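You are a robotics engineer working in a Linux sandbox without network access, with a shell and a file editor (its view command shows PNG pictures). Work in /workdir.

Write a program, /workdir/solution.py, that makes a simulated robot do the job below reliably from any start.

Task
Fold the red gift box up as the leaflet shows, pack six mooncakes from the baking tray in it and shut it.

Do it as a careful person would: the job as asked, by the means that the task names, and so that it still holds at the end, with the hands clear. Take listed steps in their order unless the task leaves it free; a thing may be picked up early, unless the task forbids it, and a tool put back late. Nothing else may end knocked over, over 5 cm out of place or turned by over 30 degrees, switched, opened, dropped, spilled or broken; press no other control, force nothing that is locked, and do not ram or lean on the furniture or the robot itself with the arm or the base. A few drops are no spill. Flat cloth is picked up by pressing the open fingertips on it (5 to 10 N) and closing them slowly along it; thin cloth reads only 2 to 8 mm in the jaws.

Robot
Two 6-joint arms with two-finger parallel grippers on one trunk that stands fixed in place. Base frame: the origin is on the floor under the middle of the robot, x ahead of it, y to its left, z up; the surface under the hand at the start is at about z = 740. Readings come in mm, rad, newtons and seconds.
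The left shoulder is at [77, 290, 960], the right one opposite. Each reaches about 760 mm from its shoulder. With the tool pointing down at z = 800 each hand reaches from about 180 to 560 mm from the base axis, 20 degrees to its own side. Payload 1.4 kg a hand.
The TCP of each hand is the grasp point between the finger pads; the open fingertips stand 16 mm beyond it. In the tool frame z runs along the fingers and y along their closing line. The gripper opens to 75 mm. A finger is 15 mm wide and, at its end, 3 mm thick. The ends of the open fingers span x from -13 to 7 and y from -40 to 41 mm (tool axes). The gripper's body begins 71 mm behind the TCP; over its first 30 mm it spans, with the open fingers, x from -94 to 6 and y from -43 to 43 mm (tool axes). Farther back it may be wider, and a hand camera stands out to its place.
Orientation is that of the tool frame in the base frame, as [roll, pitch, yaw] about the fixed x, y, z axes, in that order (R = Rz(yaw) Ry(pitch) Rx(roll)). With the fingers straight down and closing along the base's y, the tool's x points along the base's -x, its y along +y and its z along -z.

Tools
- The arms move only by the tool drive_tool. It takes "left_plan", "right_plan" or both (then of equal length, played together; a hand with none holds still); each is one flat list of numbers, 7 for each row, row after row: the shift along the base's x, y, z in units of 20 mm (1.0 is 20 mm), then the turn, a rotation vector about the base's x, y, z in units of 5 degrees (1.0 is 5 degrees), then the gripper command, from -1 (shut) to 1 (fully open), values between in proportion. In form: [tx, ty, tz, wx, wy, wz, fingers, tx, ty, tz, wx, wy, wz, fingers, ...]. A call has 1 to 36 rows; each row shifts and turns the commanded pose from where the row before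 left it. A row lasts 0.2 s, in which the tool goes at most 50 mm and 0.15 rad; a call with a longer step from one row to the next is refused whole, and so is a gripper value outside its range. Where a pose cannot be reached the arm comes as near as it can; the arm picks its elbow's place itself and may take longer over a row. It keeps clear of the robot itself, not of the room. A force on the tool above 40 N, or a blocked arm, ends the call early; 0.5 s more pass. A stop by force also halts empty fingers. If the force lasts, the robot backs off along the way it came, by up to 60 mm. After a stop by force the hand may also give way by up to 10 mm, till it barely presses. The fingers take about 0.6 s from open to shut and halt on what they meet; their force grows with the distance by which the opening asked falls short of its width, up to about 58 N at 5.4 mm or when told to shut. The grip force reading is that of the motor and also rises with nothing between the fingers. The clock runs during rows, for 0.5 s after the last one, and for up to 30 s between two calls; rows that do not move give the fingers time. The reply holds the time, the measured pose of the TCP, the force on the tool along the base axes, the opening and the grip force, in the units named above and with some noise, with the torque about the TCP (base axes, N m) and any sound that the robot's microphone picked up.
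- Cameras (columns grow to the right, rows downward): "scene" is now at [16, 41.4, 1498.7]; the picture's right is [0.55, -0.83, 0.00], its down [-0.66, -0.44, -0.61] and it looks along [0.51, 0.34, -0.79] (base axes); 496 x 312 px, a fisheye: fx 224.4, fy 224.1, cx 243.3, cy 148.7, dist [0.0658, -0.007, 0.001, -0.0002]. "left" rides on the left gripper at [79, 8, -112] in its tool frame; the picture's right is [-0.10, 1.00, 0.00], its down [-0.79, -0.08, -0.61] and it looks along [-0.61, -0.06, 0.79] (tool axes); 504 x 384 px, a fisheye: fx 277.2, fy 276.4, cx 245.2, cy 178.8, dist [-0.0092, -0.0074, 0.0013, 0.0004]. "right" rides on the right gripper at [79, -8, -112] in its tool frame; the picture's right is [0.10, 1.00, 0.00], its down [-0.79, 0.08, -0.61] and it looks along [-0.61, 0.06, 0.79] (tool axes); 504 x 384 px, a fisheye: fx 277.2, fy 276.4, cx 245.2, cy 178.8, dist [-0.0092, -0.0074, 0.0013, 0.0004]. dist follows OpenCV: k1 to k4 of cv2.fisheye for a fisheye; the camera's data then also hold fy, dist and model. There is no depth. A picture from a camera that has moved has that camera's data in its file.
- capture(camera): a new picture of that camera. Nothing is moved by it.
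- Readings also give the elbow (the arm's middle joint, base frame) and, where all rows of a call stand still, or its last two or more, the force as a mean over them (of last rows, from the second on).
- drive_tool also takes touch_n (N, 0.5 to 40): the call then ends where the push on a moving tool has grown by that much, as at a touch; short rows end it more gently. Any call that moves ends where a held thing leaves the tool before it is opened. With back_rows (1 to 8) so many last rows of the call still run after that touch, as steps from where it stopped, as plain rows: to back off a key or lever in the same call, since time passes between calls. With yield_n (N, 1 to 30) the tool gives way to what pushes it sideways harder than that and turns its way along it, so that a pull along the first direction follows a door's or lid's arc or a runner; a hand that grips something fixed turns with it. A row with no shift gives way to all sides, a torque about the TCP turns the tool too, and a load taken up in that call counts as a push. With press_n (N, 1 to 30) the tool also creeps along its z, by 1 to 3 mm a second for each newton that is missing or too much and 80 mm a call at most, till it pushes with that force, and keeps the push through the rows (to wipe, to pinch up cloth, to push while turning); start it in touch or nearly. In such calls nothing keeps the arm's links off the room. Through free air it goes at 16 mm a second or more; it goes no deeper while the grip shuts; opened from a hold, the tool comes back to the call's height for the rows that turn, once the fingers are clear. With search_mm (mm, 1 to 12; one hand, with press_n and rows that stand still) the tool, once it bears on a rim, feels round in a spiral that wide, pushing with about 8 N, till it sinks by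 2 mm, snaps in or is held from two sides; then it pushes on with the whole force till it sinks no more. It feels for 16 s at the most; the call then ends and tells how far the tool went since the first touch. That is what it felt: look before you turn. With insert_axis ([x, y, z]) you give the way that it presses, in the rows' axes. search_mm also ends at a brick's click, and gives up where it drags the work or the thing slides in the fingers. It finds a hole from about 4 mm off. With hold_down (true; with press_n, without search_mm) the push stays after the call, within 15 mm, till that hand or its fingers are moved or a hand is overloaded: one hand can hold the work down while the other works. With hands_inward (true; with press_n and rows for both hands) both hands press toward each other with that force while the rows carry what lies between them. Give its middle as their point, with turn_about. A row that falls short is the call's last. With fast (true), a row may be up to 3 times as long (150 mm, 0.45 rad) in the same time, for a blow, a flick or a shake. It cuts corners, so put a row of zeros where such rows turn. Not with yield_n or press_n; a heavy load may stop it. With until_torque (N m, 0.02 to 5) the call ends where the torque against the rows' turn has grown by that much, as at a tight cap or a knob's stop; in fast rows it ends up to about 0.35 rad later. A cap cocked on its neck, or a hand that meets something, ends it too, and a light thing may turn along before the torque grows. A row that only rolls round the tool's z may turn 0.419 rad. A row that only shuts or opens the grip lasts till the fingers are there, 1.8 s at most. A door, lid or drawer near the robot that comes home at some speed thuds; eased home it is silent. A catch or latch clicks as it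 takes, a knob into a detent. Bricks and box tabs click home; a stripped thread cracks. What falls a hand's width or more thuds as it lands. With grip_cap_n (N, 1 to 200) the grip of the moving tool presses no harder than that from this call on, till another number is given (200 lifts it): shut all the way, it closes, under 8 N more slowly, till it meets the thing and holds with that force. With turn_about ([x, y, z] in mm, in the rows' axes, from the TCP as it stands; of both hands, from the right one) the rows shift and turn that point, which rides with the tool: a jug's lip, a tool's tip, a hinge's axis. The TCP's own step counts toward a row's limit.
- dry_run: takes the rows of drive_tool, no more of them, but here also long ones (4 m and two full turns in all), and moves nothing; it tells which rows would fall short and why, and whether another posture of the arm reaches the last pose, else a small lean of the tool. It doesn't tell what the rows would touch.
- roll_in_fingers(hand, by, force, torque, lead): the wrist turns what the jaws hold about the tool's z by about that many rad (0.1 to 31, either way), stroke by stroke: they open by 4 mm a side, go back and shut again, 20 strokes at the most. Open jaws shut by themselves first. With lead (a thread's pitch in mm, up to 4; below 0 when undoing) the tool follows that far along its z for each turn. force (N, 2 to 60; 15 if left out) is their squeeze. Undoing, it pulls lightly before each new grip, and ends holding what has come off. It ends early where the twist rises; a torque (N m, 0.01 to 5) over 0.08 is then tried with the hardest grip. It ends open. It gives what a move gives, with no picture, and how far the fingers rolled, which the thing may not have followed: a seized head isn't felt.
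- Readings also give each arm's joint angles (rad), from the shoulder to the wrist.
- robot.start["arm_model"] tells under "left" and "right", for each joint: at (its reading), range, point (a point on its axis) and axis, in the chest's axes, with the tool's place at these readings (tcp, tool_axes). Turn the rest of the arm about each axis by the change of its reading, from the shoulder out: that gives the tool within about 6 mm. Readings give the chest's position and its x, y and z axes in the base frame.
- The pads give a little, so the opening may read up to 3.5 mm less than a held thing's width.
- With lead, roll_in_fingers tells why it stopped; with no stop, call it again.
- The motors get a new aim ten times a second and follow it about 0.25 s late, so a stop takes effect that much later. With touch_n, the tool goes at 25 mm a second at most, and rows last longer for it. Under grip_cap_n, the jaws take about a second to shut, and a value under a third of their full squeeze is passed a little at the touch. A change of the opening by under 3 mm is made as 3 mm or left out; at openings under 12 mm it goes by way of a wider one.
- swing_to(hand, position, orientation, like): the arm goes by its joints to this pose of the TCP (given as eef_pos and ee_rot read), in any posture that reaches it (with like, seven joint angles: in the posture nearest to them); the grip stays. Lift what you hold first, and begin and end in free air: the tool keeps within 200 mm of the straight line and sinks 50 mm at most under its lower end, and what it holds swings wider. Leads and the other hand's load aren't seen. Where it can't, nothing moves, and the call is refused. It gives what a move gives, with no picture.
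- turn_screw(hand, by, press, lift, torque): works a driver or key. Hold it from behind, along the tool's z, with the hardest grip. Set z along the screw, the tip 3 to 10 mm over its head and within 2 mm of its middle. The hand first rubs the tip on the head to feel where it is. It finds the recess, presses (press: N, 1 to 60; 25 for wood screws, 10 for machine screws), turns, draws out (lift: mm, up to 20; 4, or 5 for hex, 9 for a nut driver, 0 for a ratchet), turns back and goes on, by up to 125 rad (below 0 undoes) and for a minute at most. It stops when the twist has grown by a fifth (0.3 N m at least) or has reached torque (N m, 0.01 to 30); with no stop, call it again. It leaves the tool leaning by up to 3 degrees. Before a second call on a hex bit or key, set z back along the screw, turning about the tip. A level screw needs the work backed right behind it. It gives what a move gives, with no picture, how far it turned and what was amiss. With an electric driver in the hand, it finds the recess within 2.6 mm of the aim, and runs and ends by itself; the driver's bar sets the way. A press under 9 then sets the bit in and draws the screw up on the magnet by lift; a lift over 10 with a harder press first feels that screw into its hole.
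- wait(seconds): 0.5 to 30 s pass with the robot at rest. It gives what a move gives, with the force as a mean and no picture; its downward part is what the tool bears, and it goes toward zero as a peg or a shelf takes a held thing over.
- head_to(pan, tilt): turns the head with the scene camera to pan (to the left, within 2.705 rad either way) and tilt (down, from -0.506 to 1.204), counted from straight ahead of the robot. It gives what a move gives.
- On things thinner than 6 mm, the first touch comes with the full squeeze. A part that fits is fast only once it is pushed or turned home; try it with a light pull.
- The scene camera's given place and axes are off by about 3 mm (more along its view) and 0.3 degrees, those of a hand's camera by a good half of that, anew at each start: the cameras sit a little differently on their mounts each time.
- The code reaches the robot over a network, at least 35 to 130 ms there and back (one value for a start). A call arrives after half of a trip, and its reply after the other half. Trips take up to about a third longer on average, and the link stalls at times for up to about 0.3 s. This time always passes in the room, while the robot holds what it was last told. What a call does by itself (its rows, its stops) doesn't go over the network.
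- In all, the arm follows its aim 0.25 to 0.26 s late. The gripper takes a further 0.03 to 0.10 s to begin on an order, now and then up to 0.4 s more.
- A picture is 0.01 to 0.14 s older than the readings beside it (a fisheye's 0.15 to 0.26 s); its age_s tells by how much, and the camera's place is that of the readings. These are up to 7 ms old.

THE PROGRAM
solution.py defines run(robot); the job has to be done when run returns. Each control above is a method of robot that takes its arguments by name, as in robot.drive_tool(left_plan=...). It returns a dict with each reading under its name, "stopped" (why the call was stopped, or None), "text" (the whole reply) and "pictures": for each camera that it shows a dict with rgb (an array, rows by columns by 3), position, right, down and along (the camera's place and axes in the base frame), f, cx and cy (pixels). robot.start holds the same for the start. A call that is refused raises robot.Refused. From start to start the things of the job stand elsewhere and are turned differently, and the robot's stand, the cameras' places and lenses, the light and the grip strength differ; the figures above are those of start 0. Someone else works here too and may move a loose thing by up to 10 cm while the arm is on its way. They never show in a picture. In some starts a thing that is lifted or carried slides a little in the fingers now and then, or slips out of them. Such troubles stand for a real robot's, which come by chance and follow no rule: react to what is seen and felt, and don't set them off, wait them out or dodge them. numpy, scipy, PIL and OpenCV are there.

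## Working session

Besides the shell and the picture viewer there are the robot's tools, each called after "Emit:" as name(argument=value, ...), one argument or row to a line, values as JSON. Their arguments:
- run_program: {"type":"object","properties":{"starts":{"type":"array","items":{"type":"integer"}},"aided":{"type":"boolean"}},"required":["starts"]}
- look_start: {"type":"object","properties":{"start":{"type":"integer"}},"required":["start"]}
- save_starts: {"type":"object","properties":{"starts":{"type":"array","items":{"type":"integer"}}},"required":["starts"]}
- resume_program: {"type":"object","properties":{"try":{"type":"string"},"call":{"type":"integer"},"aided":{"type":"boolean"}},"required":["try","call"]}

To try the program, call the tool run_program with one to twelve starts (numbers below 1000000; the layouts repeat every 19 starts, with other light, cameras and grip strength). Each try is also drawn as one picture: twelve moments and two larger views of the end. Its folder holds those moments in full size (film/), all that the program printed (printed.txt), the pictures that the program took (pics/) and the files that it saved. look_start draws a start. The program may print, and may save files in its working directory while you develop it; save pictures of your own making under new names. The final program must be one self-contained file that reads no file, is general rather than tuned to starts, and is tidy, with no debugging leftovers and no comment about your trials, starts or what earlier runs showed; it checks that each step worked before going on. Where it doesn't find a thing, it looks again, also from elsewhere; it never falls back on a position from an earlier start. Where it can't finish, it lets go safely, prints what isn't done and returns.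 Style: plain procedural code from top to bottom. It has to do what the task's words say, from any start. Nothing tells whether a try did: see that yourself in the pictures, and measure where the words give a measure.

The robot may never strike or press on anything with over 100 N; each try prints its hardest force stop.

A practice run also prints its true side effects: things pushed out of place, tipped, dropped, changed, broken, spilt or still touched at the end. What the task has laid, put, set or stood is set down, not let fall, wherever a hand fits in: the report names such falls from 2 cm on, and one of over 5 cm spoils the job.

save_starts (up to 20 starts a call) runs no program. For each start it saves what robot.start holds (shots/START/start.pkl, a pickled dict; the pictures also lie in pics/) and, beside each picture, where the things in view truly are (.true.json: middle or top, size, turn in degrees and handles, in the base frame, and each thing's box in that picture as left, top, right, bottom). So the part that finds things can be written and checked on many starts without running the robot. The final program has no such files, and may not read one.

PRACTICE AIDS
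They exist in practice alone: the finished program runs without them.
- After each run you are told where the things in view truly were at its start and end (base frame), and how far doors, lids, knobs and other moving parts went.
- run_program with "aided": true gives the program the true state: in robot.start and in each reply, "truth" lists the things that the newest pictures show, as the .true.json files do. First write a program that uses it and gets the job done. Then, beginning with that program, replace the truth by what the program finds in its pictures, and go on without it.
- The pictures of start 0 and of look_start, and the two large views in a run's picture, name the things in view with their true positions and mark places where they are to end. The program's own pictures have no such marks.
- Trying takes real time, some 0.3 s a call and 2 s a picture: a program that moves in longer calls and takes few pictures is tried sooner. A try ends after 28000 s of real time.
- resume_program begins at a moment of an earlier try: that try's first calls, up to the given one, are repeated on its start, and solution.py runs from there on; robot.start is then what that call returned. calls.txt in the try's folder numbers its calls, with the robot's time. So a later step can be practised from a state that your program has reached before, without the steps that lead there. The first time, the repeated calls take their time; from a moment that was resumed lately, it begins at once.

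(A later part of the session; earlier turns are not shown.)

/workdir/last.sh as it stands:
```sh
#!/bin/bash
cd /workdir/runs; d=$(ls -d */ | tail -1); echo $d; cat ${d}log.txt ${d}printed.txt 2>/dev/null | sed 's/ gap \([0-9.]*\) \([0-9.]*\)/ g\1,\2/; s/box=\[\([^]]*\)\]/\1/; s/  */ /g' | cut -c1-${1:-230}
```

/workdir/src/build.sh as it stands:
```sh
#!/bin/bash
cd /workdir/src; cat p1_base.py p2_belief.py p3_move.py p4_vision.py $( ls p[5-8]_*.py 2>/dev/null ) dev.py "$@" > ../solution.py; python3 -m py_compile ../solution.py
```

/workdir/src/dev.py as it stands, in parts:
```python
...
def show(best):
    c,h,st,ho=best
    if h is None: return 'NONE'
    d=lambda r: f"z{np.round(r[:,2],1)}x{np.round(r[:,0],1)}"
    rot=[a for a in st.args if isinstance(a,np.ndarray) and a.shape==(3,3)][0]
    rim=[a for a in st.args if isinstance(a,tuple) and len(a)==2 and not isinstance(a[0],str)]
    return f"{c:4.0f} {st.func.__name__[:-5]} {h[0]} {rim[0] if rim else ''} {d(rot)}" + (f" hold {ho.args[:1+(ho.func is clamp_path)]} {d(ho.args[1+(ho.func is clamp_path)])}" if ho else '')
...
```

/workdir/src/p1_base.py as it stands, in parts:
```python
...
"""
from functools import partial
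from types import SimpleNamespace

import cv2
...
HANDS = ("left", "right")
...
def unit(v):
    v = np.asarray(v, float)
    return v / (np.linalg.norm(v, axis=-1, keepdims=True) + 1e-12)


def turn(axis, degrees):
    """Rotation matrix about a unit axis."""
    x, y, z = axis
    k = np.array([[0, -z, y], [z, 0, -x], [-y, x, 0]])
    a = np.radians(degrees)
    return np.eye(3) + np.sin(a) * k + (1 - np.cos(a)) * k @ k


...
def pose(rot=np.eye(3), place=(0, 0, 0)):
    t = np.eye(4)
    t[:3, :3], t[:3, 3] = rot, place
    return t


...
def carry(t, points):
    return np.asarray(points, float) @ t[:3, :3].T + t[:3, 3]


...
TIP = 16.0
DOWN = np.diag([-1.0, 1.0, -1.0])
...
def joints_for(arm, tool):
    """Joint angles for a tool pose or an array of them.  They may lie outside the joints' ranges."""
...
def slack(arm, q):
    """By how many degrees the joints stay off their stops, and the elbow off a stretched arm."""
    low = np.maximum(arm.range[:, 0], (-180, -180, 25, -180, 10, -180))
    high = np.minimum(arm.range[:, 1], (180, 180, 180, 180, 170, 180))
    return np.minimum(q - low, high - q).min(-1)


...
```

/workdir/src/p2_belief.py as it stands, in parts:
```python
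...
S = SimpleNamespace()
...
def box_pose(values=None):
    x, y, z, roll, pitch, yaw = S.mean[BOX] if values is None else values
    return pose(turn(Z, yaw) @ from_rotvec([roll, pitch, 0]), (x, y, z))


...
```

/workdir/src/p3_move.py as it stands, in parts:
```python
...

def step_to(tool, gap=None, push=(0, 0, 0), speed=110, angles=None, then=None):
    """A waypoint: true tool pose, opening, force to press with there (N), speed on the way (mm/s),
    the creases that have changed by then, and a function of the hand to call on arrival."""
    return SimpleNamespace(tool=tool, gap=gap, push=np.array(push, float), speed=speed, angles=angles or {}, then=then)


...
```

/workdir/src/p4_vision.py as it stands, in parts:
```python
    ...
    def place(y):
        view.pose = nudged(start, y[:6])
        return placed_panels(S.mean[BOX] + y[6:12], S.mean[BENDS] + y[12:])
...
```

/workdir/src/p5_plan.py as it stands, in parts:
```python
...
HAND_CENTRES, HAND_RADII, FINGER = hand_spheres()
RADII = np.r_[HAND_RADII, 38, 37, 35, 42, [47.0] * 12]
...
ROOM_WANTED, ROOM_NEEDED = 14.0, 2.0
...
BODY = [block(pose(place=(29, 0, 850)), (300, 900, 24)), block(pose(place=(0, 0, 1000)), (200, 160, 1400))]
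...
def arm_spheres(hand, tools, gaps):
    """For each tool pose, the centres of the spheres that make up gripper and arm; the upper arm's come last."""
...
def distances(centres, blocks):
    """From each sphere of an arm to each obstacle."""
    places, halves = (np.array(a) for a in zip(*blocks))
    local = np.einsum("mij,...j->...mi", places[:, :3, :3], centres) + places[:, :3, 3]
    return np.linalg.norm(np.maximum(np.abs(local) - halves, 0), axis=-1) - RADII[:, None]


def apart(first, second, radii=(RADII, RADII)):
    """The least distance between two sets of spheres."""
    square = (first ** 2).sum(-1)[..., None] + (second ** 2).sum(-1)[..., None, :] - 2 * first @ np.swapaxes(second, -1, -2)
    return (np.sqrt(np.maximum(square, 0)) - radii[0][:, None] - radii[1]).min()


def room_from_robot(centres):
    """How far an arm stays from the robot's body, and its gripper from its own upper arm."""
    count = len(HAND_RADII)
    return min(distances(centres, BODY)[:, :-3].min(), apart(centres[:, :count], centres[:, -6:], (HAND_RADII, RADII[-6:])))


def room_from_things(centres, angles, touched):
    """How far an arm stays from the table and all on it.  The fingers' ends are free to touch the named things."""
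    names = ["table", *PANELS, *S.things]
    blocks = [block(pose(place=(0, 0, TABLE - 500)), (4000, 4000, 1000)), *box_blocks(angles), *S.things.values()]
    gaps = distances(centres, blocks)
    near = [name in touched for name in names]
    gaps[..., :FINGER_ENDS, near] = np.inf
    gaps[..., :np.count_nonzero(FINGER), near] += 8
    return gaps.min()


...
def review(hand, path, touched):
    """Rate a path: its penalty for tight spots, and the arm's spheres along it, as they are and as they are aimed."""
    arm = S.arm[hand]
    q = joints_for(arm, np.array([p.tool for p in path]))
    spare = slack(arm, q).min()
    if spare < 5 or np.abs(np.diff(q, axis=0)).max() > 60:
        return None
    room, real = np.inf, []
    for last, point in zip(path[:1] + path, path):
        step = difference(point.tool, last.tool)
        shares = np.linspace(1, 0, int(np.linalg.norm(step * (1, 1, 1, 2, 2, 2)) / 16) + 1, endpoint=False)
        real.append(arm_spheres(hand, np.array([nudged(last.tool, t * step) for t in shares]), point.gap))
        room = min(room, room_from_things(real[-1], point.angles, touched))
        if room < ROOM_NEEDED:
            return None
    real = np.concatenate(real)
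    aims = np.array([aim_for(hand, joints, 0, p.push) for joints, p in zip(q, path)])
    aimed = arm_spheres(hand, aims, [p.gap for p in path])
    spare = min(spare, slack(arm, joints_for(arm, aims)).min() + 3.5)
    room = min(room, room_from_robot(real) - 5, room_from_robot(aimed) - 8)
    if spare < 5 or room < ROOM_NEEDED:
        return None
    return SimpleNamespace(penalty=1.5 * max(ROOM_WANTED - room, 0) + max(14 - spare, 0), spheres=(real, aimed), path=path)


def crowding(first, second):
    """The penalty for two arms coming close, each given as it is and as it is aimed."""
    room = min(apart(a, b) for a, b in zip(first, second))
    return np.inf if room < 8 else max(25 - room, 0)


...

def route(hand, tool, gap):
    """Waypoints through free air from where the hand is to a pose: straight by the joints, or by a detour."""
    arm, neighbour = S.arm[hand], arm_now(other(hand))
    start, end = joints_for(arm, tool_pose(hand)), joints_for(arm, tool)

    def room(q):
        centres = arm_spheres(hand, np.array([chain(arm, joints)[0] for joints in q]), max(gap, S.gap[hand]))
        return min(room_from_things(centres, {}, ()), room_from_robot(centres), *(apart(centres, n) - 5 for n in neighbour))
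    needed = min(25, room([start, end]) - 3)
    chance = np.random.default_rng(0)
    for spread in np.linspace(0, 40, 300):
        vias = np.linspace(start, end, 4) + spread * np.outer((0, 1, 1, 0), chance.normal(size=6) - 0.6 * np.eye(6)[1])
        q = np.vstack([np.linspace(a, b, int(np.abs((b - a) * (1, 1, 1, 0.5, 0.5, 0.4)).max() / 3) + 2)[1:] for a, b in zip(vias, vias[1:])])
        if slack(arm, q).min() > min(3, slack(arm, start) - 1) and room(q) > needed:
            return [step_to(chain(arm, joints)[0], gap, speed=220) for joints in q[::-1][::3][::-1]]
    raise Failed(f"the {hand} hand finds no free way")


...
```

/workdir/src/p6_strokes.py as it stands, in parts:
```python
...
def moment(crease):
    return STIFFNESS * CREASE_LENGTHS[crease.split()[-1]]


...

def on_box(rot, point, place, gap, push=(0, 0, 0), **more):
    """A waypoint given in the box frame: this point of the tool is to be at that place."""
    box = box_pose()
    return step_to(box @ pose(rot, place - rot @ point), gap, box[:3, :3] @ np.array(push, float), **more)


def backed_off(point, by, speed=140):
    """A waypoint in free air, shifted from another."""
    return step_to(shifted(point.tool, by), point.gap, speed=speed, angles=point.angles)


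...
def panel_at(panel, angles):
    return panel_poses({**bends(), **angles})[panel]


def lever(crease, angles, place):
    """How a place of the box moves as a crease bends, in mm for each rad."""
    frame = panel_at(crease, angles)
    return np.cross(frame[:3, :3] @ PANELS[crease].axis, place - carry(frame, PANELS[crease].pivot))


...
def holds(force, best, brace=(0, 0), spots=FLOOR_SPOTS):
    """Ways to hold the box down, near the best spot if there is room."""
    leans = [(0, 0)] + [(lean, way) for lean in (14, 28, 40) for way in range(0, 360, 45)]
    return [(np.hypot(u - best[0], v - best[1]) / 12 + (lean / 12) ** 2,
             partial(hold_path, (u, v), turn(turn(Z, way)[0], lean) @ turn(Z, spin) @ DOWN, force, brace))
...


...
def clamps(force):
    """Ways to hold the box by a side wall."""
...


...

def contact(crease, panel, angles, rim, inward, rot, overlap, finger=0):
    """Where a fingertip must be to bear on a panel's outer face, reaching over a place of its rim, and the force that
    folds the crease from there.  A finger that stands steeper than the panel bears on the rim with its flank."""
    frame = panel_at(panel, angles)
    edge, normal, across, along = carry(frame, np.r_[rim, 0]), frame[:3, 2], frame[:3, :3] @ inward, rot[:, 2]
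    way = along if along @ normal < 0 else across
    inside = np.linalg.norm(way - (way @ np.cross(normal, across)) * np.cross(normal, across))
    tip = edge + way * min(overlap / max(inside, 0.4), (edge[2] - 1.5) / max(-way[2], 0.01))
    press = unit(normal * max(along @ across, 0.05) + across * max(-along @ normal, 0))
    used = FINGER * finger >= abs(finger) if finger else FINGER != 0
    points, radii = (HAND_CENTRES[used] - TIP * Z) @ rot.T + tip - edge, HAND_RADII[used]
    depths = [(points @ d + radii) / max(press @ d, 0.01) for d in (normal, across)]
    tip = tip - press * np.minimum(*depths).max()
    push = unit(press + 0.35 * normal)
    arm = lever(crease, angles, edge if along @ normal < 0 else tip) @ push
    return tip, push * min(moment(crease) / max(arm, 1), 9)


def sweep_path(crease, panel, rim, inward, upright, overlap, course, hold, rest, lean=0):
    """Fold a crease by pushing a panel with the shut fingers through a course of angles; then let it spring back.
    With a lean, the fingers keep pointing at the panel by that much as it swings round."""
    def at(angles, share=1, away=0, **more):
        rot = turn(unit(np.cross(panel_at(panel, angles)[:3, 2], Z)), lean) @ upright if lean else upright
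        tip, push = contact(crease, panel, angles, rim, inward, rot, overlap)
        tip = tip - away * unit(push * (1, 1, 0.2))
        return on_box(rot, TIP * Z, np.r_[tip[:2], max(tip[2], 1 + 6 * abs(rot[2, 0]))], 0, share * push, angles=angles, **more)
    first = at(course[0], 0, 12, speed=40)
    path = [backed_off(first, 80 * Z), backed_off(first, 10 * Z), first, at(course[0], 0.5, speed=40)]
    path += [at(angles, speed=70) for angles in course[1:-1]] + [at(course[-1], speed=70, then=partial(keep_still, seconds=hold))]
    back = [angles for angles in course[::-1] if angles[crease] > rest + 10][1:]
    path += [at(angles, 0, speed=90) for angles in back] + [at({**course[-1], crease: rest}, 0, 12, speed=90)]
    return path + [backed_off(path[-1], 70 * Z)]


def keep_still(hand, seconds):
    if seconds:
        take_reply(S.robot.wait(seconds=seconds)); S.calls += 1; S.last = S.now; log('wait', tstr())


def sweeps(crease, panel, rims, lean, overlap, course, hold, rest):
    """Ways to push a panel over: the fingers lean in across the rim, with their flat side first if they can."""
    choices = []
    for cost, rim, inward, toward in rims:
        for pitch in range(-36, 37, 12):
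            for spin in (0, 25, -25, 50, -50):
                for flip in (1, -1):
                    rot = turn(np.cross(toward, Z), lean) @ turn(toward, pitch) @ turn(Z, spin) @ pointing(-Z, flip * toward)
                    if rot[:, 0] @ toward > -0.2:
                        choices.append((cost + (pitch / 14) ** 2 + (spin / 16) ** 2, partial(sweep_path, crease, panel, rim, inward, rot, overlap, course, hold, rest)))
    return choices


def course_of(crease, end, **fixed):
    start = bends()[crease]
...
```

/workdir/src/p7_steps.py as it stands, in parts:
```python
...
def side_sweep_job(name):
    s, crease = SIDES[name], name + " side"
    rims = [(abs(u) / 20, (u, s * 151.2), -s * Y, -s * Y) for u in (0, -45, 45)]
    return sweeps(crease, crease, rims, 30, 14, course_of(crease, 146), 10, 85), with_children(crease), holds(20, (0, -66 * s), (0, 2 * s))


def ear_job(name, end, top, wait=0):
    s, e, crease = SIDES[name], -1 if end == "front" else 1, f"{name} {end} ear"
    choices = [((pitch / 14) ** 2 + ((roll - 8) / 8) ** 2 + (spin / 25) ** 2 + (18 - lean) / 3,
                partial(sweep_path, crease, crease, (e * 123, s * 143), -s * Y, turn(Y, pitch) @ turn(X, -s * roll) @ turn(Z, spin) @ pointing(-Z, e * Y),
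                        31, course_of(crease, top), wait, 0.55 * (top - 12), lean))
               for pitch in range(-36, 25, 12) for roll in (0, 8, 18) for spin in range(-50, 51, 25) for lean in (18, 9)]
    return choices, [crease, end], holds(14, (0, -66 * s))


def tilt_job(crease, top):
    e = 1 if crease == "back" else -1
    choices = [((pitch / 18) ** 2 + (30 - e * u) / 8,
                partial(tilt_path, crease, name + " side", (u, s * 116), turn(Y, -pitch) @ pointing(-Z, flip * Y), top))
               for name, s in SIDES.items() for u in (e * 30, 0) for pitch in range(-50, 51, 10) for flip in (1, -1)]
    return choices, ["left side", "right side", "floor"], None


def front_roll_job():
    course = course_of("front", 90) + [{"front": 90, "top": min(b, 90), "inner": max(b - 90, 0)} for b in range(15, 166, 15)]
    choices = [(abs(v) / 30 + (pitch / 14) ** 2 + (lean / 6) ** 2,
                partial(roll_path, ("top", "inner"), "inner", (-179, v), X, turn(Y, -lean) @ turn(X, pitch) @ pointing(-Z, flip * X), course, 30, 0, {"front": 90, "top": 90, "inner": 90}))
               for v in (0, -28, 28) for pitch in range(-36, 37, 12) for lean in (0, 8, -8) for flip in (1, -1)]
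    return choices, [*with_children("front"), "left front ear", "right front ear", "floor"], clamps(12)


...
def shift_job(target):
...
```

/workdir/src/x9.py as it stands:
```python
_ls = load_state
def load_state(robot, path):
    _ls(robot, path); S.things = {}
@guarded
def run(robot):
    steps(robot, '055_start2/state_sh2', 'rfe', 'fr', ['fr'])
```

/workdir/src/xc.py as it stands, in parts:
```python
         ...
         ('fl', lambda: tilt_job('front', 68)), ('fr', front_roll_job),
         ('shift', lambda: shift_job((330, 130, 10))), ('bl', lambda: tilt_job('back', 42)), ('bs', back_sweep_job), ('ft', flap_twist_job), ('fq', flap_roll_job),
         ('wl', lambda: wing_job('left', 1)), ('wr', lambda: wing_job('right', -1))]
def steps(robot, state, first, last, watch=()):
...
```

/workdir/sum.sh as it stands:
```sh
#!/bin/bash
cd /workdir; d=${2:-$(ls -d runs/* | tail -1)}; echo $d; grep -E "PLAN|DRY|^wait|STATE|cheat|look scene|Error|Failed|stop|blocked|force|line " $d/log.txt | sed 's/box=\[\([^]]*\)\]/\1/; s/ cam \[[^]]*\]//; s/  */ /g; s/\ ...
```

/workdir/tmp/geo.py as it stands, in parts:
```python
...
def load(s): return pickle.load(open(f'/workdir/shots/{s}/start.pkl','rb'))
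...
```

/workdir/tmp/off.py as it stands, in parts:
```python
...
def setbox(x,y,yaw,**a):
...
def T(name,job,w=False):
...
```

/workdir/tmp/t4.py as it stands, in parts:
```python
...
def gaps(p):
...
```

```bash
cd /workdir/src; python3 - <<'EOF'
s=open('p3_move.py').read()
s=s.replace('''def step_to(tool, gap=None, push=(0, 0, 0), speed=110, angles=None, then=None):
    """A waypoint: true tool pose, opening, force to press with there (N), speed on the way (mm/s),
    the creases that have changed by then, and a function of the hand to call on arrival."""
    return SimpleNamespace(tool=tool, gap=gap, push=np.array(push, float), speed=speed, angles=angles or {}, then=then)''',
'''def step_to(tool, gap=None, push=(0, 0, 0), speed=110, angles=None, then=None, cost=0):
    """A waypoint: true tool pose, opening, force to press with there (N), speed on the way (mm/s), the creases that
    have changed by then, a function of the hand to call on arrival, and how ill the pose suits its purpose."""
    return SimpleNamespace(tool=tool, gap=gap, push=np.array(push, float), speed=speed, angles=angles or {}, then=then, cost=cost)''')
open('p3_move.py','w').write(s)

s=open('p5_plan.py').read()
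s=s.replace('''    """The least distance between two sets of spheres."""''','''    """The least distance between two sets of spheres, for each pose."""''')
s=s.replace("- radii[0][:, None] - radii[1]).min()","- radii[0][:, None] - radii[1]).min((-2, -1))")
s=s.replace("return min(distances(centres, BODY)[:, :-3].min(), apart(centres[:, :count], centres[:, -6:], (HAND_RADII, RADII[-6:])))",
            "return np.minimum(distances(centres, BODY)[:, :-3].min((1, 2)), apart(centres[:, :count], centres[:, -6:], (HAND_RADII, RADII[-6:])))")
s=s.replace("    return gaps.min()\n","    return gaps.min((1, 2))\n")
s=s.replace("room = min(room, room_from_things(real[-1], point.angles, touched))","room = min(room, room_from_things(real[-1], point.angles, touched).min())")
s=s.replace("room = min(room, room_from_robot(real) - 5, room_from_robot(aimed) - 8)","room = min(room, room_from_robot(real).min() - 5, room_from_robot(aimed).min() - 8)")
s=s.replace("room = min(apart(a, b) for a, b in zip(first, second))","room = min(apart(a, b).min() for a, b in zip(first, second))")
s=s.replace("return min(room_from_things(centres, {}, ()), room_from_robot(centres), *(apart(centres, n) - 5 for n in neighbour))",
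            "return np.min([room_from_things(centres, {}, ()), room_from_robot(centres), *(apart(centres, n) - 5 for n in neighbour)])")
s=s.replace('''def route(hand, tool, gap):''','''LEANS = [(0, 0)] + [(lean, way) for lean in (10, 20, 30, 40, 50) for way in np.arange(0, 360, 600 / lean)]
ROTATIONS = np.array([turn(turn(Z, way)[0], lean) @ turn(Z, spin) @ DOWN for lean, way in LEANS for spin in range(0, 360, 20)])
TURNS = np.degrees(np.arccos(np.clip((np.einsum("aij,bij->ab", ROTATIONS, ROTATIONS) - 1) / 2, -1, 1)))


def steered(stroke, touched):
    """Choices for a stroke that may take another orientation at each waypoint: for either hand the cheapest sequence
    of orientations, found by dynamic programming, and such as keep the hand more to its own side."""
    stages, choices = stroke(repeat(ROTATIONS)), []
    for hand in HANDS:
        arm, fitting = S.arm[hand], []
        for point in stages:
            spare = slack(arm, joints_for(arm, point.tool))
            own = point.cost + (1 + ROTATIONS[:, 2, 2]) * 25
            index = np.flatnonzero((spare > 7) & (own < 30))
            centres = arm_spheres(hand, point.tool[index], point.gap)
            room = np.minimum(room_from_things(centres, point.angles, touched), room_from_robot(centres) - 12)
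            tight = np.maximum(ROOM_WANTED - room, 0) ** 2 / 2 + np.maximum(16 - spare[index], 0) ** 2 / 3
            free = room > ROOM_NEEDED + 1
            fitting.append((index[free], own[index][free], tight[free], centres[free, :len(HAND_RADII)].mean(1)))
        for aside in (0 * X, arm.side * Y, arm.side * Y + X, arm.side * Y - X) if all(len(f[0]) for f in fitting) else ():
            total, trail, last = np.zeros(len(ROTATIONS)), [], np.arange(len(ROTATIONS))
            for index, own, tight, middle in fitting:
                turning = TURNS[np.ix_(last, index)]
                ways = total[:, None] + np.where(turning < 27, (turning / 6) ** 2, np.inf)
                total, last = ways.min(0) + own + tight - 0.5 * middle @ aside, index
                trail.append(ways.argmin(0))
            pick, rots, cost = total.argmin(), [], 0
            for (index, own, _, _), back in zip(fitting[::-1], trail[::-1]):
                rots, cost, pick = [ROTATIONS[index[pick]]] + rots, cost + own[pick] / len(stages), back[pick]
            if np.isfinite(total.min()):
                choices.append((cost, partial(stroke, rots)))
    return choices


def route(hand, tool, gap):''')
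open('p5_plan.py','w').write(s)

s=open('p1_base.py').read()
s=s.replace("from functools import partial\n","from functools import partial\nfrom itertools import repeat\n")
open('p1_base.py','w').write(s)

s=open('p6_strokes.py').read()
a=s.index('def on_box('); b=s.index('def backed_off')
s=s[:a]+'''def on_box(rot, point, place, gap, push=(0, 0, 0), **more):
    """A waypoint given in the box frame: this point of the tool is to be at that place.  rot may be an array of them."""
    box, tool = box_pose(), np.tile(np.eye(4), (*rot.shape[:-2], 1, 1))
    tool[..., :3, :3], tool[..., :3, 3] = rot, place - rot @ point
    return step_to(box @ tool, gap, np.array(push, float) @ box[:3, :3].T, **more)


'''+s[b:]
a=s.index('def contact('); b=s.index('def keep_still')
s=s[:a]+'''def contact(crease, panel, angles, rim, inward, rot, overlap, finger=0):
    """Where a fingertip must be to bear on a panel's outer face, reaching over a place of its rim, and the force that
    folds the crease from there.  A finger that stands steeper than the panel bears on the rim with its flank."""
    def part(vectors, direction, least):
        return np.maximum(vectors @ direction, least)[..., None]
    frame = panel_at(panel, angles)
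    edge, normal, across, along = carry(frame, np.r_[rim, 0]), frame[:3, 2], frame[:3, :3] @ inward, rot[..., 2]
    steep = part(along, -normal, 0)
    way = np.where(steep, along, across)
    tip = edge + way * np.minimum(overlap / np.hypot(steep, part(way, across, 0.4)), (edge[2] - 1.5) / part(way, -Z, 0.01))
    press = unit(normal * part(along, across, 0.05) + across * steep)
    used = FINGER * finger >= abs(finger) if finger else FINGER != 0
    points = (HAND_CENTRES[used] - TIP * Z) @ np.swapaxes(rot, -1, -2) + (tip - edge)[..., None, :]
    depths = [(points @ d + HAND_RADII[used]) / part(press, d, 0.01) for d in (normal, across)]
    tip = tip - press * np.minimum(*depths).max(-1, keepdims=True)
    push = unit(press + 0.35 * normal)
    arm = (lever(crease, angles, np.where(steep, edge, tip)) * push).sum(-1, keepdims=True)
    return tip, push * np.minimum(moment(crease) / np.maximum(arm, 1), 9)


def overhang(rot, normal):
    """By how much the shut fingers, 29 mm up, stand out beyond their tips in a direction."""
    reach = (normal @ rot) @ HAND_CENTRES.T + HAND_RADII
    return reach[..., HAND_CENTRES[:, 2] == -13].max(-1) - reach[..., HAND_CENTRES[:, 2] == 15].max(-1)


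def sweep_path(crease, panel, rim, inward, overlap, course, hold, rest, by_tip, rots):
    """Fold a crease by pushing a panel with the shut fingers through a course of angles; then let it spring back.
    Each waypoint has its own orientation.  by_tip asks that the fingers' flanks stay off the panel's rim."""
    rots = iter(rots)

    def at(angles, share=1, away=0, up=0, **more):
        rot = next(rots)
        tip, push = contact(crease, panel, angles, rim, inward, rot, overlap)
        tip = tip - away * unit(push * (1, 1, 0.2))
        tip[..., 2] = np.maximum(tip[..., 2], 1 + 6 * abs(rot[..., 2, 0])) + up
        cost = by_tip * share * (np.maximum(overhang(rot, panel_at(panel, angles)[:3, 2]) + 3, 0) / 1.8) ** 2
        return on_box(rot, TIP * Z, tip, 0, share * push, angles=angles, cost=cost, **more)
    path = [at(course[0], 0, 12, up, speed=speed) for up, speed in ((80, 140), (45, 140), (10, 140), (0, 40))]
    path += [at(course[0], 0.5, speed=40)] + [at(angles, speed=70) for angles in course[1:]]
    path[-1].then = partial(keep_still, seconds=hold)
    path += [at(angles, 0, speed=90) for angles in course[-2::-1] if angles[crease] > rest + 10]
    return path + [at({**course[-1], crease: rest}, 0, 12, up, speed=speed) for up, speed in ((0, 90), (35, 140), (70, 140))]


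'''+s[b:]
s=s.replace("partial(sweep_path, crease, panel, rim, inward, rot, overlap, course, hold, rest)))","partial(sweep_path, crease, panel, rim, inward, overlap, course, hold, rest, False, repeat(rot))))")
open('p6_strokes.py','w').write(s)

s=open('p7_steps.py').read()
a=s.index('    choices = [((pitch / 14) ** 2 + ((roll - 8) / 8)'); b=s.index('def tilt_job')
s=s[:a]+'''    stroke = partial(sweep_path, crease, crease, (e * 123, s * 143), -s * Y, 29, course_of(crease, top), wait, 0.57 * top, True)
    return steered(stroke, ("table", crease, end)), [crease, end], holds(14, (0, -66 * s))


'''+s[b:]
s=s.replace("course_of(crease, 146), 10, 85)","course_of(crease, 155), 10, 88)")
open('p7_steps.py','w').write(s)

s=open('dev.py').read()
s=s.replace("    rot=[a for a in st.args if isinstance(a,np.ndarray) and a.shape==(3,3)][0]\n","    rot=box_pose()[:3,:3].T@st()[2].tool[:3,:3]\n")
open('dev.py','w').write(s)
EOF
./build.sh xc.py x9.py; cd ../tmp; cat > t3.py <<'EOF'
exec(open('/workdir/tmp/off.py').read())
for p in [(438,181,18),(405,160,5),(370,100,10),(357,171,8),(414,167,-17)]:
    setbox(*p,side=86); print(p)
    for n in ('left','right'):
        for e in ('back','front'):
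            t=time.time(); j=ear_job(n,e,160,3); print(len(j[0]), round(time.time()-t,1), end=''); T(n[0]+e[0],j)
EOF
OMP_NUM_THREADS=1 python3 t3.py
```

```text
(438, 181, 18)
4 2.8   lb   10 sweep l (123, 143) z[ 0.  -0.2 -1. ]x[-1. -0. -0.] hold ((-42, -66),) z[ 0.   0.2 -1. ]x[ 0.7 -0.7 -0.2] 0.3
4 4.6   lf   18 sweep l (-123, 143) z[ 0.2 -0.5 -0.9]x[-0.5 -0.8  0.3] hold ((0, -66),) z[ 0.3  0.3 -0.9]x[-0.6 -0.6 -0.5] 1.0
0 2.1   rb NONE 0.0
8 6.5   rf   10 sweep r (-123, -143) z[ 0.2  0.3 -0.9]x[ 0.5 -0.8 -0.2] hold ((0, 66),) z[ 0.  -0.2 -1. ]x[-1. -0. -0.] 2.6
(405, 160, 5)
4 3.1   lb    9 sweep l (123, 143) z[ 0.2 -0.3 -0.9]x[-1.  -0.  -0.2] hold ((-42, -66),) z[ 0.   0.2 -1. ]x[-1.  0.  0.] 0.3
4 4.9   lf   19 sweep l (-123, 143) z[ 0.  -0.5 -0.9]x[-0.2 -0.9  0.5] hold ((42, -66),) z[ 0.3  0.3 -0.9]x[-0.6 -0.6 -0.5] 1.7
4 2.6   rb   51 sweep l (123, -143) z[ 0.2 -0.5 -0.9]x[-1.  -0.  -0.2] hold ((0, -66),) z[ 0.6  0.  -0.8]x[-0. -1. -0.] 3.3
8 6.0   rf    9 sweep r (-123, -143) z[-0.2  0.3 -0.9]x[ 0.7 -0.6 -0.3] hold ((0, 66),) z[ 0.  -0.2 -1. ]x[-1. -0. -0.] 2.8
(370, 100, 10)
4 3.6   lb   10 sweep l (123, 143) z[ 0.  -0.2 -1. ]x[-1. -0. -0.] hold ((-42, -66),) z[ 0.   0.2 -1. ]x[-1.  0.  0.] 0.5
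4 5.5   lf   20 sweep l (-123, 143) z[-0.3 -0.6 -0.8]x[ 0.1  0.8 -0.6] hold ((0, -66),) z[ 0.  0. -1.]x[-1.  0.  0.] 2.5
8 3.1   rb   13 sweep r (123, -143) z[ 0.   0.6 -0.8]x[-0.5  0.7  0.6] hold ((0, 66),) z[ 0.2 -0.2 -1. ]x[-1.  -0.  -0.2] 3.2
8 5.8   rf   16 sweep r (-123, -143) z[-0.2  0.5 -0.9]x[ 0.5 -0.7 -0.5] hold ((42, 66),) z[-0.2 -0.2 -1. ]x[-0.7  0.7 -0. ] 5.3
(357, 171, 8)
4 3.3   lb   10 sweep l (123, 143) z[ 0.  -0.2 -1. ]x[-1. -0. -0.] hold ((-42, -66),) z[ 0.   0.2 -1. ]x[-1.  0.  0.] 0.4
4 5.2   lf   32 sweep l (-123, 143) z[-0.4 -0.3 -0.9]x[-0.1 -0.9  0.3] hold ((42, -66),) z[ 0.   0.5 -0.9]x[-0.  -0.9 -0.5] 1.2
4 3.4   rb   35 sweep l (123, -143) z[ 0.  -0.3 -0.9]x[-1. -0. -0.] hold ((-42, -66),) z[ 0.3  0.3 -0.9]x[ 0.1 -0.9 -0.3] 3.5
8 6.1   rf   17 sweep r (-123, -143) z[ 0.   0.6 -0.8]x[-0.2 -0.8 -0.6] hold ((0, 66),) z[ 0.  0. -1.]x[-1.  0.  0.] 4.7
(414, 167, -17)
4 2.3   lb   11 sweep l (123, 143) z[ 0.3 -0.2 -0.9]x[-1.  -0.  -0.3] hold ((-42, -66),) z[ 0.   0.2 -1. ]x[-1.  0.  0.] 0.3
4 4.2   lf   25 sweep l (-123, 143) z[ 0.2 -0.1 -1. ]x[ 0.2 -1.   0.1] hold ((42, -66),) z[ 0.   0.5 -0.9]x[-0.7 -0.6 -0.3] 2.0
8 3.2   rb   16 sweep r (123, -143) z[ 0.2  0.3 -0.9]x[-0.9  0.4 -0.1] hold ((0, 66),) z[ 0.2  0.  -1. ]x[-1.   0.  -0.2] 3.6
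8 5.8   rf   16 sweep r (-123, -143) z[-0.6  0.5 -0.6]x[ 0.7 -0.1 -0.7] hold ((0, 66),) z[ 0.2 -0.2 -1. ]x[-1.  -0.  -0.2] 3.3
```

```bash
cd /workdir/tmp; cat > t3.py <<'EOF'
exec(open('/workdir/tmp/off.py').read())
st=pickle.load(open('/workdir/runs/054_start2/state_rs.pkl','rb')); vars(S).update(st)
for p in eval(sys.argv[1]):
    setbox(*p,side=86); print(p)
    for n in ('left','right'):
        for e in ('back','front'):
            j=ear_job(n,e,160,3); T(n[0]+e[0],j)
    setbox(*p,side=84,ear=90); T('fl',tilt_job('front',68))
    setbox(*p,side=84,ear=90,front=22); j=front_roll_job(); T('fr',j); T('fr floor',(j[0],j[1],holds(20,(42,0))))
EOF
OMP_NUM_THREADS=1 python3 t3.py "[(385,160,5),(400,170,20)]" > a.txt & OMP_NUM_THREADS=1 python3 t3.py "[(410,150,0),(380,190,35)]" > b.txt; wait; cat a.txt b.txt
```

```text
(385, 160, 5)
   lb   10 sweep l (123, 143) z[ 0.  -0.2 -1. ]x[-1. -0. -0.] hold ((-42, -66),) z[ 0.   0.2 -1. ]x[-1.  0.  0.] 0.4
   lf   22 sweep l (-123, 143) z[ 0.  -0.5 -0.9]x[-0.2 -0.9  0.5] hold ((42, -66),) z[ 0.   0.5 -0.9]x[-0.  -0.9 -0.5] 1.5
   rb   36 sweep l (123, -143) z[ 0.2 -0.3 -0.9]x[-1.  -0.  -0.2] hold ((-42, -66),) z[ 0.3  0.3 -0.9]x[ 0.1 -0.9 -0.3] 3.5
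   rf   11 sweep r (-123, -143) z[-0.3  0.4 -0.9]x[ 0.7 -0.5 -0.5] hold ((0, 66),) z[ 0.  0. -1.]x[-1.  0.  0.] 3.2
   fl NONE 0.3
   fr NONE 2.7
   fr floor NONE 2.9
(400, 170, 20)
   lb   10 sweep l (123, 143) z[ 0.  -0.2 -1. ]x[-1. -0. -0.] hold ((-42, -66),) z[ 0.   0.2 -1. ]x[ 0.7 -0.7 -0.2] 0.3
   lf   21 sweep l (-123, 143) z[-0.2 -0.3 -0.9]x[-0.5 -0.8  0.3] hold ((0, -66),) z[ 0.3  0.3 -0.9]x[-0.6 -0.6 -0.5] 2.3
   rb   32 sweep l (123, -143) z[-0.  -0.5 -0.9]x[-1. -0. -0.] hold ((-42, -66),) z[ 0.5  0.  -0.9]x[-0. -1. -0.] 3.0
   rf   14 sweep r (-123, -143) z[-0.2  0.5 -0.9]x[-0.5  0.7  0.5] hold ((0, 66),) z[-0.2 -0.2 -1. ]x[-0.7  0.7 -0. ] 3.1
   fl   13 tilt l (-30, -116) z[ 0.2  0.  -1. ]x[-1.  -0.  -0.2] 0.2
   fr NONE 2.6
   fr floor NONE 2.6
(410, 150, 0)
   lb    9 sweep l (123, 143) z[ 0.2 -0.3 -0.9]x[-1.  -0.  -0.2] hold ((-42, -66),) z[ 0.   0.2 -1. ]x[-1.  0.  0.] 0.4
   lf   18 sweep l (-123, 143) z[ 0.  -0.2 -1. ]x[-0.2 -1.   0.2] hold ((42, -66),) z[ 0.   0.5 -0.9]x[-0.  -0.9 -0.5] 1.1
   rb   48 sweep l (123, -143) z[ 0.2 -0.5 -0.9]x[-1.  -0.  -0.2] hold ((0, -66),) z[ 0.6  0.  -0.8]x[-0. -1. -0.] 3.7
   rf    9 sweep r (-123, -143) z[-0.2  0.3 -0.9]x[ 0.7 -0.6 -0.3] hold ((0, 66),) z[ 0.  -0.2 -1. ]x[-1. -0. -0.] 2.8
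   fl   21 tilt l (0, -116) z[ 0.4  0.  -0.9]x[-0.9 -0.  -0.4] 0.3
   fr NONE 2.7
   fr floor NONE 2.9
(380, 190, 35)
   lb   11 sweep l (123, 143) z[ 0.  -0.2 -1. ]x[-1. -0. -0.] hold ((0, -66),) z[ 0.3  0.3 -0.9]x[-0.6 -0.6 -0.5] 0.4
   lf NONE 0.0
   rb   25 sweep l (123, -143) z[ 0.  -0.2 -1. ]x[-1. -0. -0.] hold ((-42, 0),) z[ 0.3  0.3 -0.9]x[ 0.1 -0.9 -0.3] 2.7
   rf   10 sweep r (-123, -143) z[ 0.2  0.3 -0.9]x[ 0.2 -0.9 -0.3] hold ((0, 66),) z[ 0.  -0.2 -1. ]x[-1. -0. -0.] 2.7
   fl   14 tilt l (-30, -116) z[ 0.2  0.  -1. ]x[-1.   0.  -0.2] 0.3
   fr   25 roll r (-179, -28) z[-0.   0.2 -1. ]x[0.  1.  0.2] hold ('left side', (-15, 118)) z[ 0.  0. -1.]x[-1.  0.  0.] 2.8
   fr floor   26 roll r (-179, -28) z[-0.   0.2 -1. ]x[0.  1.  0.2] hold ((42, 0),) z[ 0.  -0.2 -1. ]x[-0.7  0.7 -0.2] 4.8
```

```bash
cd /workdir/src; python3 - <<'EOF'
s=open('xc.py').read()
a=s.index("         ('lfe',"); b=s.index("         ('fl',")
s=s[:a]+"         ('lbe', lambda: ear_job('left', 'back', 156, 2)), ('lfe', lambda: ear_job('left', 'front', 160, 3)), ('rfe', lambda: ear_job('right', 'front', 160, 3)),\n"+s[b:]
s=s.replace("('shift', lambda: shift_job((330, 130, 10))),","('shift', lambda: shift_job((340, 150, 10))), ('rbe', lambda: ear_job('right', 'back', 156, 2)),")
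open('xc.py','w').write(s)
s=open('p7_steps.py').read()
s=s.replace('"right front ear", "floor"], clamps(12)','"right front ear", "floor"], holds(20, (42, 0))')
open('p7_steps.py','w').write(s)
EOF
cat > x9.py <<'EOF'
@guarded
def run(robot):
    steps(robot, '054_start2/state_rl', 'ls', 'fr', ['fr'])
EOF
./build.sh xc.py x9.py
```

```text
(no output)
```

Emit:
resume_program(
  try="054_start2",
  call=48,
  aided=true,
)

```text
start 2: the program ran to its end; ended at 407 s after 114 calls; force stops 0; side effects: none; picture: runs/057_start2/film.png
truly, at the start (base frame, mm): red gift box middle [438.0, 181.0, 741.0], turned -72.0 degrees; mooncake middle [402.0, -154.0, 756.0], turned 135.0 degrees; red gift box inside top [439.0, 182.0, 743.0], turned -72.0 degrees; mooncake middle [322.0, -145.0, 756.0], turned 101.0 degrees; mooncake middle [410.0, -74.0, 756.0], turned 118.0 degrees; mooncake middle [330.0, -66.0, 756.0], turned 84.0 degrees; mooncake middle [489.0, -82.0, 756.0], turned 152.0 degrees; mooncake middle [481.0, -162.0, 756.0], turned 169.0 degrees; baking tray middle [406.0, -114.0, 746.0], turned -96.0 degrees; red gift box inner wall middle [289.0, 133.0, 741.0], turned to -0.0 degrees (shut 90.0, open 0.0); red gift box wall top middle [315.0, 142.0, 741.0], turned to -0.0 degrees (shut 90.0, open 0.0); red gift box front wall middle [341.0, 150.0, 741.0], turned to -0.0 degrees (shut 90.0, open 0.0); red gift box right front ear middle [379.0, 30.0, 741.0], turned to -0.0 degrees (shut 90.0, open 0.0); red gift box left front ear middle [302.0, 270.0, 741.0], turned to -0.0 degrees (shut 90.0, open 0.0); red gift box right side middle [476.0, 61.0, 741.0], turned to 0.0 degrees (shut 90.0, open 0.0); yellow t-shirt middle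 [616.0, -312.0, 752.0], its own corners (two of the hem, then the upper outer ends) [[491.0, -241.0, 742.0], [504.0, -238.0, 752.0], [592.0, -322.0, 756.0], [597.0, -338.0, 745.0]], the middle of its top edge [518.0, -383.0, 749.0], 25% lying open
truly, at the end (base frame, mm): red gift box middle [460.0, 184.0, 742.0], turned -70.0 degrees; mooncake middle [402.0, -154.0, 756.0], turned 135.0 degrees; red gift box inside top [461.0, 185.0, 743.0], turned -70.0 degrees; mooncake middle [322.0, -145.0, 756.0], turned 101.0 degrees; mooncake middle [410.0, -74.0, 756.0], turned 118.0 degrees; mooncake middle [330.0, -66.0, 756.0], turned 84.0 degrees; mooncake middle [489.0, -82.0, 756.0], turned 152.0 degrees; mooncake middle [481.0, -162.0, 756.0], turned 169.0 degrees; red gift box left side middle [425.0, 282.0, 766.0], turned to 85.3 degrees (shut 90.0, open 0.0); red gift box left front ear middle [368.0, 230.0, 768.0], turned to 95.0 degrees (shut 90.0, open 0.0); red gift box inner wall middle [347.0, 144.0, 808.0], turned to 1.5 degrees (shut 90.0, open 0.0); red gift box left back ear middle [511.0, 285.0, 768.0], turned to 71.5 degrees (shut 90.0, open 0.0); red gift box wall top middle [356.0, 147.0, 782.0], turned to 18.7 degrees (shut 90.0, open 0.0); baking tray middle [406.0, -114.0, 746.0], turned -96.0 degrees; red gift box front wall middle [372.0, 153.0, 760.0], turned to 49.4 degrees (shut 90.0, open 0.0); yellow t-shirt middle [616.0, -312.0, 752.0], its own corners (two of the hem, then the upper outer ends) [[491.0, -241.0, 742.0], [504.0, -238.0, 752.0], [592.0, -322.0, 756.0], [597.0, -338.0, 745.0]], the middle of its top edge [518.0, -383.0, 749.0], 25% lying open
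truly, parts that move: red gift box inner wall turns from 90 (shut) to 0 (open) degrees: -0 at the start, -0 to 14.2 on the way, 1.5 at the end; red gift box wall top turns from 90 (shut) to 0 (open) degrees: -0 at the start, -0 to 40.8 on the way, 18.7 at the end; red gift box front wall turns from 90 (shut) to 0 (open) degrees: -0 at the start, -0 to 91 on the way, 49.4 at the end; red gift box right front ear turns from 90 (shut) to 0 (open) degrees: -0 at the start, -15.4 to 160.7 on the way, 89.1 at the end; red gift box left front ear turns from 90 (shut) to 0 (open) degrees: -0 at the start, -20 to 166 on the way, 95 at the end; red gift box right side turns from 90 (shut) to 0 (open) degrees: 0 at the start, 0 to 141.9 on the way, 84 at the end; red gift box left side turns from 90 (shut) to 0 (open) degrees: 0 at the start, 0 to 143.3 on the way, 85.3 at the end; red gift box left back ear turns from 90 (shut) to 0 (open) degrees: 0 at the start, -19.9 to 159.9 on the way, 71.5 at the end
```

```bash
cd /workdir; ./sum.sh 75 | grep -v "look scene"; ./last.sh 200 | sed -n '/===== fr/,$p'
```

```text
runs/057_start2
PLAN 2 sweep l (0, 151.2) z[-0 -0.5 -0.9]x[-1 -0 -0.] hold ((0, -66),) z[0.2 0.2 -1 ]x[0.7 -0.7 -0 ]
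wait 438 182 741 17 0 ls=143 lbe=-20 lfe=-20
 cheat left side 88 84.9
 cheat left back ear 0 -7.5
 cheat left front ear 0 -7.5
STATE ls after call 62
PLAN 1 sweep r (0, -151.2) z[0.2 0.5 -0.8]x[-1 0.1 -0.2] hold ((0, 66),) z[0 0 -1.]x[-1 0 0.]
wait 438 182 741 18 0 rs=142 rbe=-15 rfe=-15
 cheat right side 88 84.0
STATE rs after call 76
PLAN 11 sweep l (123, 143) z[0.2 -0.1 -1 ]x[-1 -0 -0.2] hold ((-42, -66),) z[0 0.2 -1 ]x[0.7 -0.7 -0.2]
wait 438 182 741 18 0 lbe=160 ls=74
 cheat left side 87 72.4
 cheat left back ear 93 88.7
STATE lbe after call 90
PLAN 14 sweep l (-123, 143) z[-0.2 -0.5 -0.9]x[-0.1 -0.9 0.5] hold ((0, -66),) z[0.3 0.3 -0.9]x[-0.6 -0.6 -0.5]
wait 439 182 741 18 0 lfe=166
 cheat left front ear 91 95.1
STATE lfe after call 105
PLAN 10 sweep r (-123, -143) z[0.2 0.3 -0.9]x[0.5 -0.8 -0.2] hold ((0, 66),) z[0 -0.2 -1 ]x[-1 -0 -0.]
wait 439 182 741 18 0 rfe=161 rs=80
 cheat right side 86 79.7
STATE rfe after call 119
PLAN 12 tilt l (-30, -116) z[0.2 0 -1 ]x[-1 -0 -0.2]
wait 395 167 820 16 68 rs=89 front=59 top=5 inner=4
 cheat front 24 30.3
STATE fl after call 130
PLAN 19 roll r (-179, -28) z[-0 0.4 -0.9]x[0 -0.9 -0.4] hold ((0, 66),) z[-0.2 -0.2 -1 ]x[-1 0 0.2]
 cheat left side 75 86.2
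 cheat left back ear 90 70.0
 cheat inner 90 1.7
 cheat top 90 20.0
 cheat front 90 57.1
 cheat front 60 49.4
STATE fr after call 162
===== fr
PLAN 19 roll r (-179, -28) z[-0. 0.4 -0.9]x[ 0. -0.9 -0.4] hold ((0, 66),) z[-0.2 -0.2 -1. ]x[-1. 0. 0.2]
#131 t=362 l tip [ -4.8 67.4 102.1] e [1.1 1.3 1.1] [] F [-4. 0.9 0.9] g0.0,40.6 | 436 179 742 17 0 
#132 look left n=104 ok=0.95 chi=11 box [432.3 185.1 17. ] | 436 179 742 17 0
#133 t=366 l tip [ 7.6 60.5 5. ] e [13.5 -5.6 0.9] [] F [ 0.4 -0.5 23.9] g0.0,41.0 | 436 179 741 17 0 ls=86 lbe=70 
 cheat left side 75 86.2
 cheat left back ear 90 70.0
#134 t=370 r tip [-190.7 -40.1 81. ] e [1.7 1.6 0.7] [] F [-1.7 -2.2 -0. ] g14.1,0.1 | 436 179 741 17 0 
#135 look right n=90 ok=1.00 chi=1 box [432.9 186.6 17.2] | 436 179 741 17 0
#137 t=371 r tip [-193.6 -42. 80.2] e [-1.3 -0.4 -0.3] [31] F [-4.7 -3.7 0.2] g14.1,0.0 | 436 179 741 17 0 front=30 
#138 t=373 r tip [-193. -16.3 25.6] e [-0.6 0.9 -0. ] [31] F [-2.3 -1.5 0.9] g14.1,0.1 | 436 179 741 17 0 front=30 
#139 t=374 r tip [-173.7 -13. 40. ] e [ 5.1 4.2 11. ] [31] F [-4.8 -1.1 2.4] g13.7,0.1 | 436 179 741 17 0 front=35 
#140 t=375 r tip [-148. -12.6 64.7] e [12.9 6.7 10.2] [46] F [-3.2 0.1 2. ] g13.9,0.0 | 436 179 741 17 0 inner=4 top=4 front=52 
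#141 t=377 r tip [-125.4 -15. 81. ] e [14.3 6.3 5.8] [60] F [-6.2 -2.4 -0. ] g13.9,0.0 | 436 179 741 17 0 inner=5 top=6 front=65 
#142 t=378 r tip [-104. -18. 90.8] e [11. 4.7 2.5] [75] F [-7.8 -2.8 -1.3] g13.9,0.1 | 436 179 741 17 0 inner=5 top=6 front=77 
#143 t=379 r tip [-77.6 -22.6 96.2] e [11.5 5.4 4.2] [90] F [-9.1 -4.1 -1.9] g13.9,0.1 | 436 179 741 17 0 inner=5 top=6 front=91 
#144 t=380 r tip [-63.6 -22.9 90.8] e [12.8 5.1 -0.8] [90, 15, 0] F [-10.8 -3.1 -0.1] g13.7,0.0 | 436 179 741 17 0 inner=13 top=18 lfe=100 front=91 rfe=95 
#145 t=382 r tip [-60.4 -23.3 88.9] e [11.8 4.7 0.5] [90, 30, 0] F [-6.2 -0.9 2.3] g25.2,0.1 | 437 179 741 17 0 inner=14 top=28 lfe=102 front=91 rfe=96 
#146 t=383 r tip [-55.3 -23.5 83. ] e [13.7 4.5 0.4] [90, 45, 0] F [-4.6 0.3 3. ] g38.2,0.1 | 437 179 741 17 0 inner=14 top=41 lfe=102 front=91 rfe=96 
#147 t=384 r tip [-68.4 -33.4 57.2] e [ -0.9 -5.4 -17.5] [90, 60, 0] F [-1.4 1.1 2.9] g50.2,0.1 | 437 179 741 17 0 inner=2 top=20 front=70 
#148 t=386 r tip [-70.8 -34.2 50.8] e [ -2.4 -6.2 -14.1] [90, 75, 0] F [-0.3 -0. 1. ] g62.4,0.1 | 437 179 741 17 0 inner=2 top=20 front=65 
#149 t=386 r tip [-80.9 -39.6 24.6] e [-14.9 -11.6 -29.5] [90, 90, 0] F [-7.4 -3.9 0.2] g62.4,0.4 | 437 179 741 17 0 front=60 top=20 inner=2 
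#150 t=387 r tip [-78.8 -38.8 23.7] e [-15.9 -10.8 -21.1] [90, 90, 15] F [0.7 0.9 0.5] g55.2,0.5 | 437 179 741 17 0 front=63 top=20 inner=2 
#151 t=388 r tip [-79.1 -37.9 19.8] e [-19.4 -9.9 -16. ] [90, 90, 30] F [-5. -2. 5.4] g43.5,0.7 | 437 179 741 17 0 front=64 top=24 inner=2 
#152 t=390 r tip [-82.6 -38.3 19.8] e [-21.9 -10.3 -8. ] [90, 90, 45] F [0.9 2.1 6.2] g35.1,3.4 | 437 179 741 17 0 front=66 top=23 inner=2 
#153 t=391 r tip [-89.9 -40. 16.2] e [-25.7 -12. -5.4] [90, 90, 60] F [-3.5 -0.7 4.5] g33.6,52.0 | 437 179 741 17 0 front=60 top=26 inner=3 
#154 t=392 r tip [-90.4 -39.6 16.9] e [-22. -11.6 -0.7] [90, 90, 75] F [-2.6 -1.8 2.9] g33.6,51.5 | 437 179 741 17 0 rfe=89 front=59 top=25 inner=3 
#155 t=394 r tip [-90. -39.4 17.2] e [-21.6 -11.4 -0.4] [90, 90, 75] F [-1.5 -1.6 2.4] g33.8,30.5 | 437 179 741 17 0 rfe=89 front=60 top=25 inner=3 
#156 t=396 r tip [-66.8 -30.9 20.9] e [-12.4 -2.9 3.3] [90, 90, 90] F [-10.6 -6.4 2.6] g63.6,1.2 | 437 179 741 17 0 front=66 rfe=89 top=21 inner=2 
#157 t=397 r tip [-62.1 -59. 76.3] e [-7.7 -0.5 -9.8] [90, 90, 90] F [-0.6 0.6 -2.6] g63.6,0.4 | 437 179 741 17 0 rfe=89 inner=2 top=20 front=70 
#158 t=400 l tip [-6.5 60.9 98.4] e [ 0.2 -3.9 -2.6] [] F [-0.9 0.4 -1.2] g0.0,40.6 | 457 186 742 19 0 rfe=89 inner=2 top=20 front=57 lbe=72 
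 cheat inner 90 1.7
 cheat top 90 20.0
 cheat front 90 57.1
#159 look right n=170 ok=0.87 chi=44 box [450.9 190.9 19.2] | 457 186 741 19 0 inner=2 top=20 front=57
#160 t=404 r tip [-310.9 -433.1 243.3] e [-0.1 -0.4 -0.7] [] F [1.5 0.4 0.4] g74.5,0.1 | 460 184 742 20 0 front=49 
#161 t=407 l tip [-89.4 261.3 244.4] e [-0.1 -1.8 0.4] [] F [1.8 0.6 0.4] g74.5,0.1 | 460 184 742 20 0 front=49 
#162 look scene n=394 ok=0.68 chi=3 box [451.6 190.2 19.4] | 460 184 742 20 0 front=49
 cheat front 60 49.4
STATE fr after call 162
```

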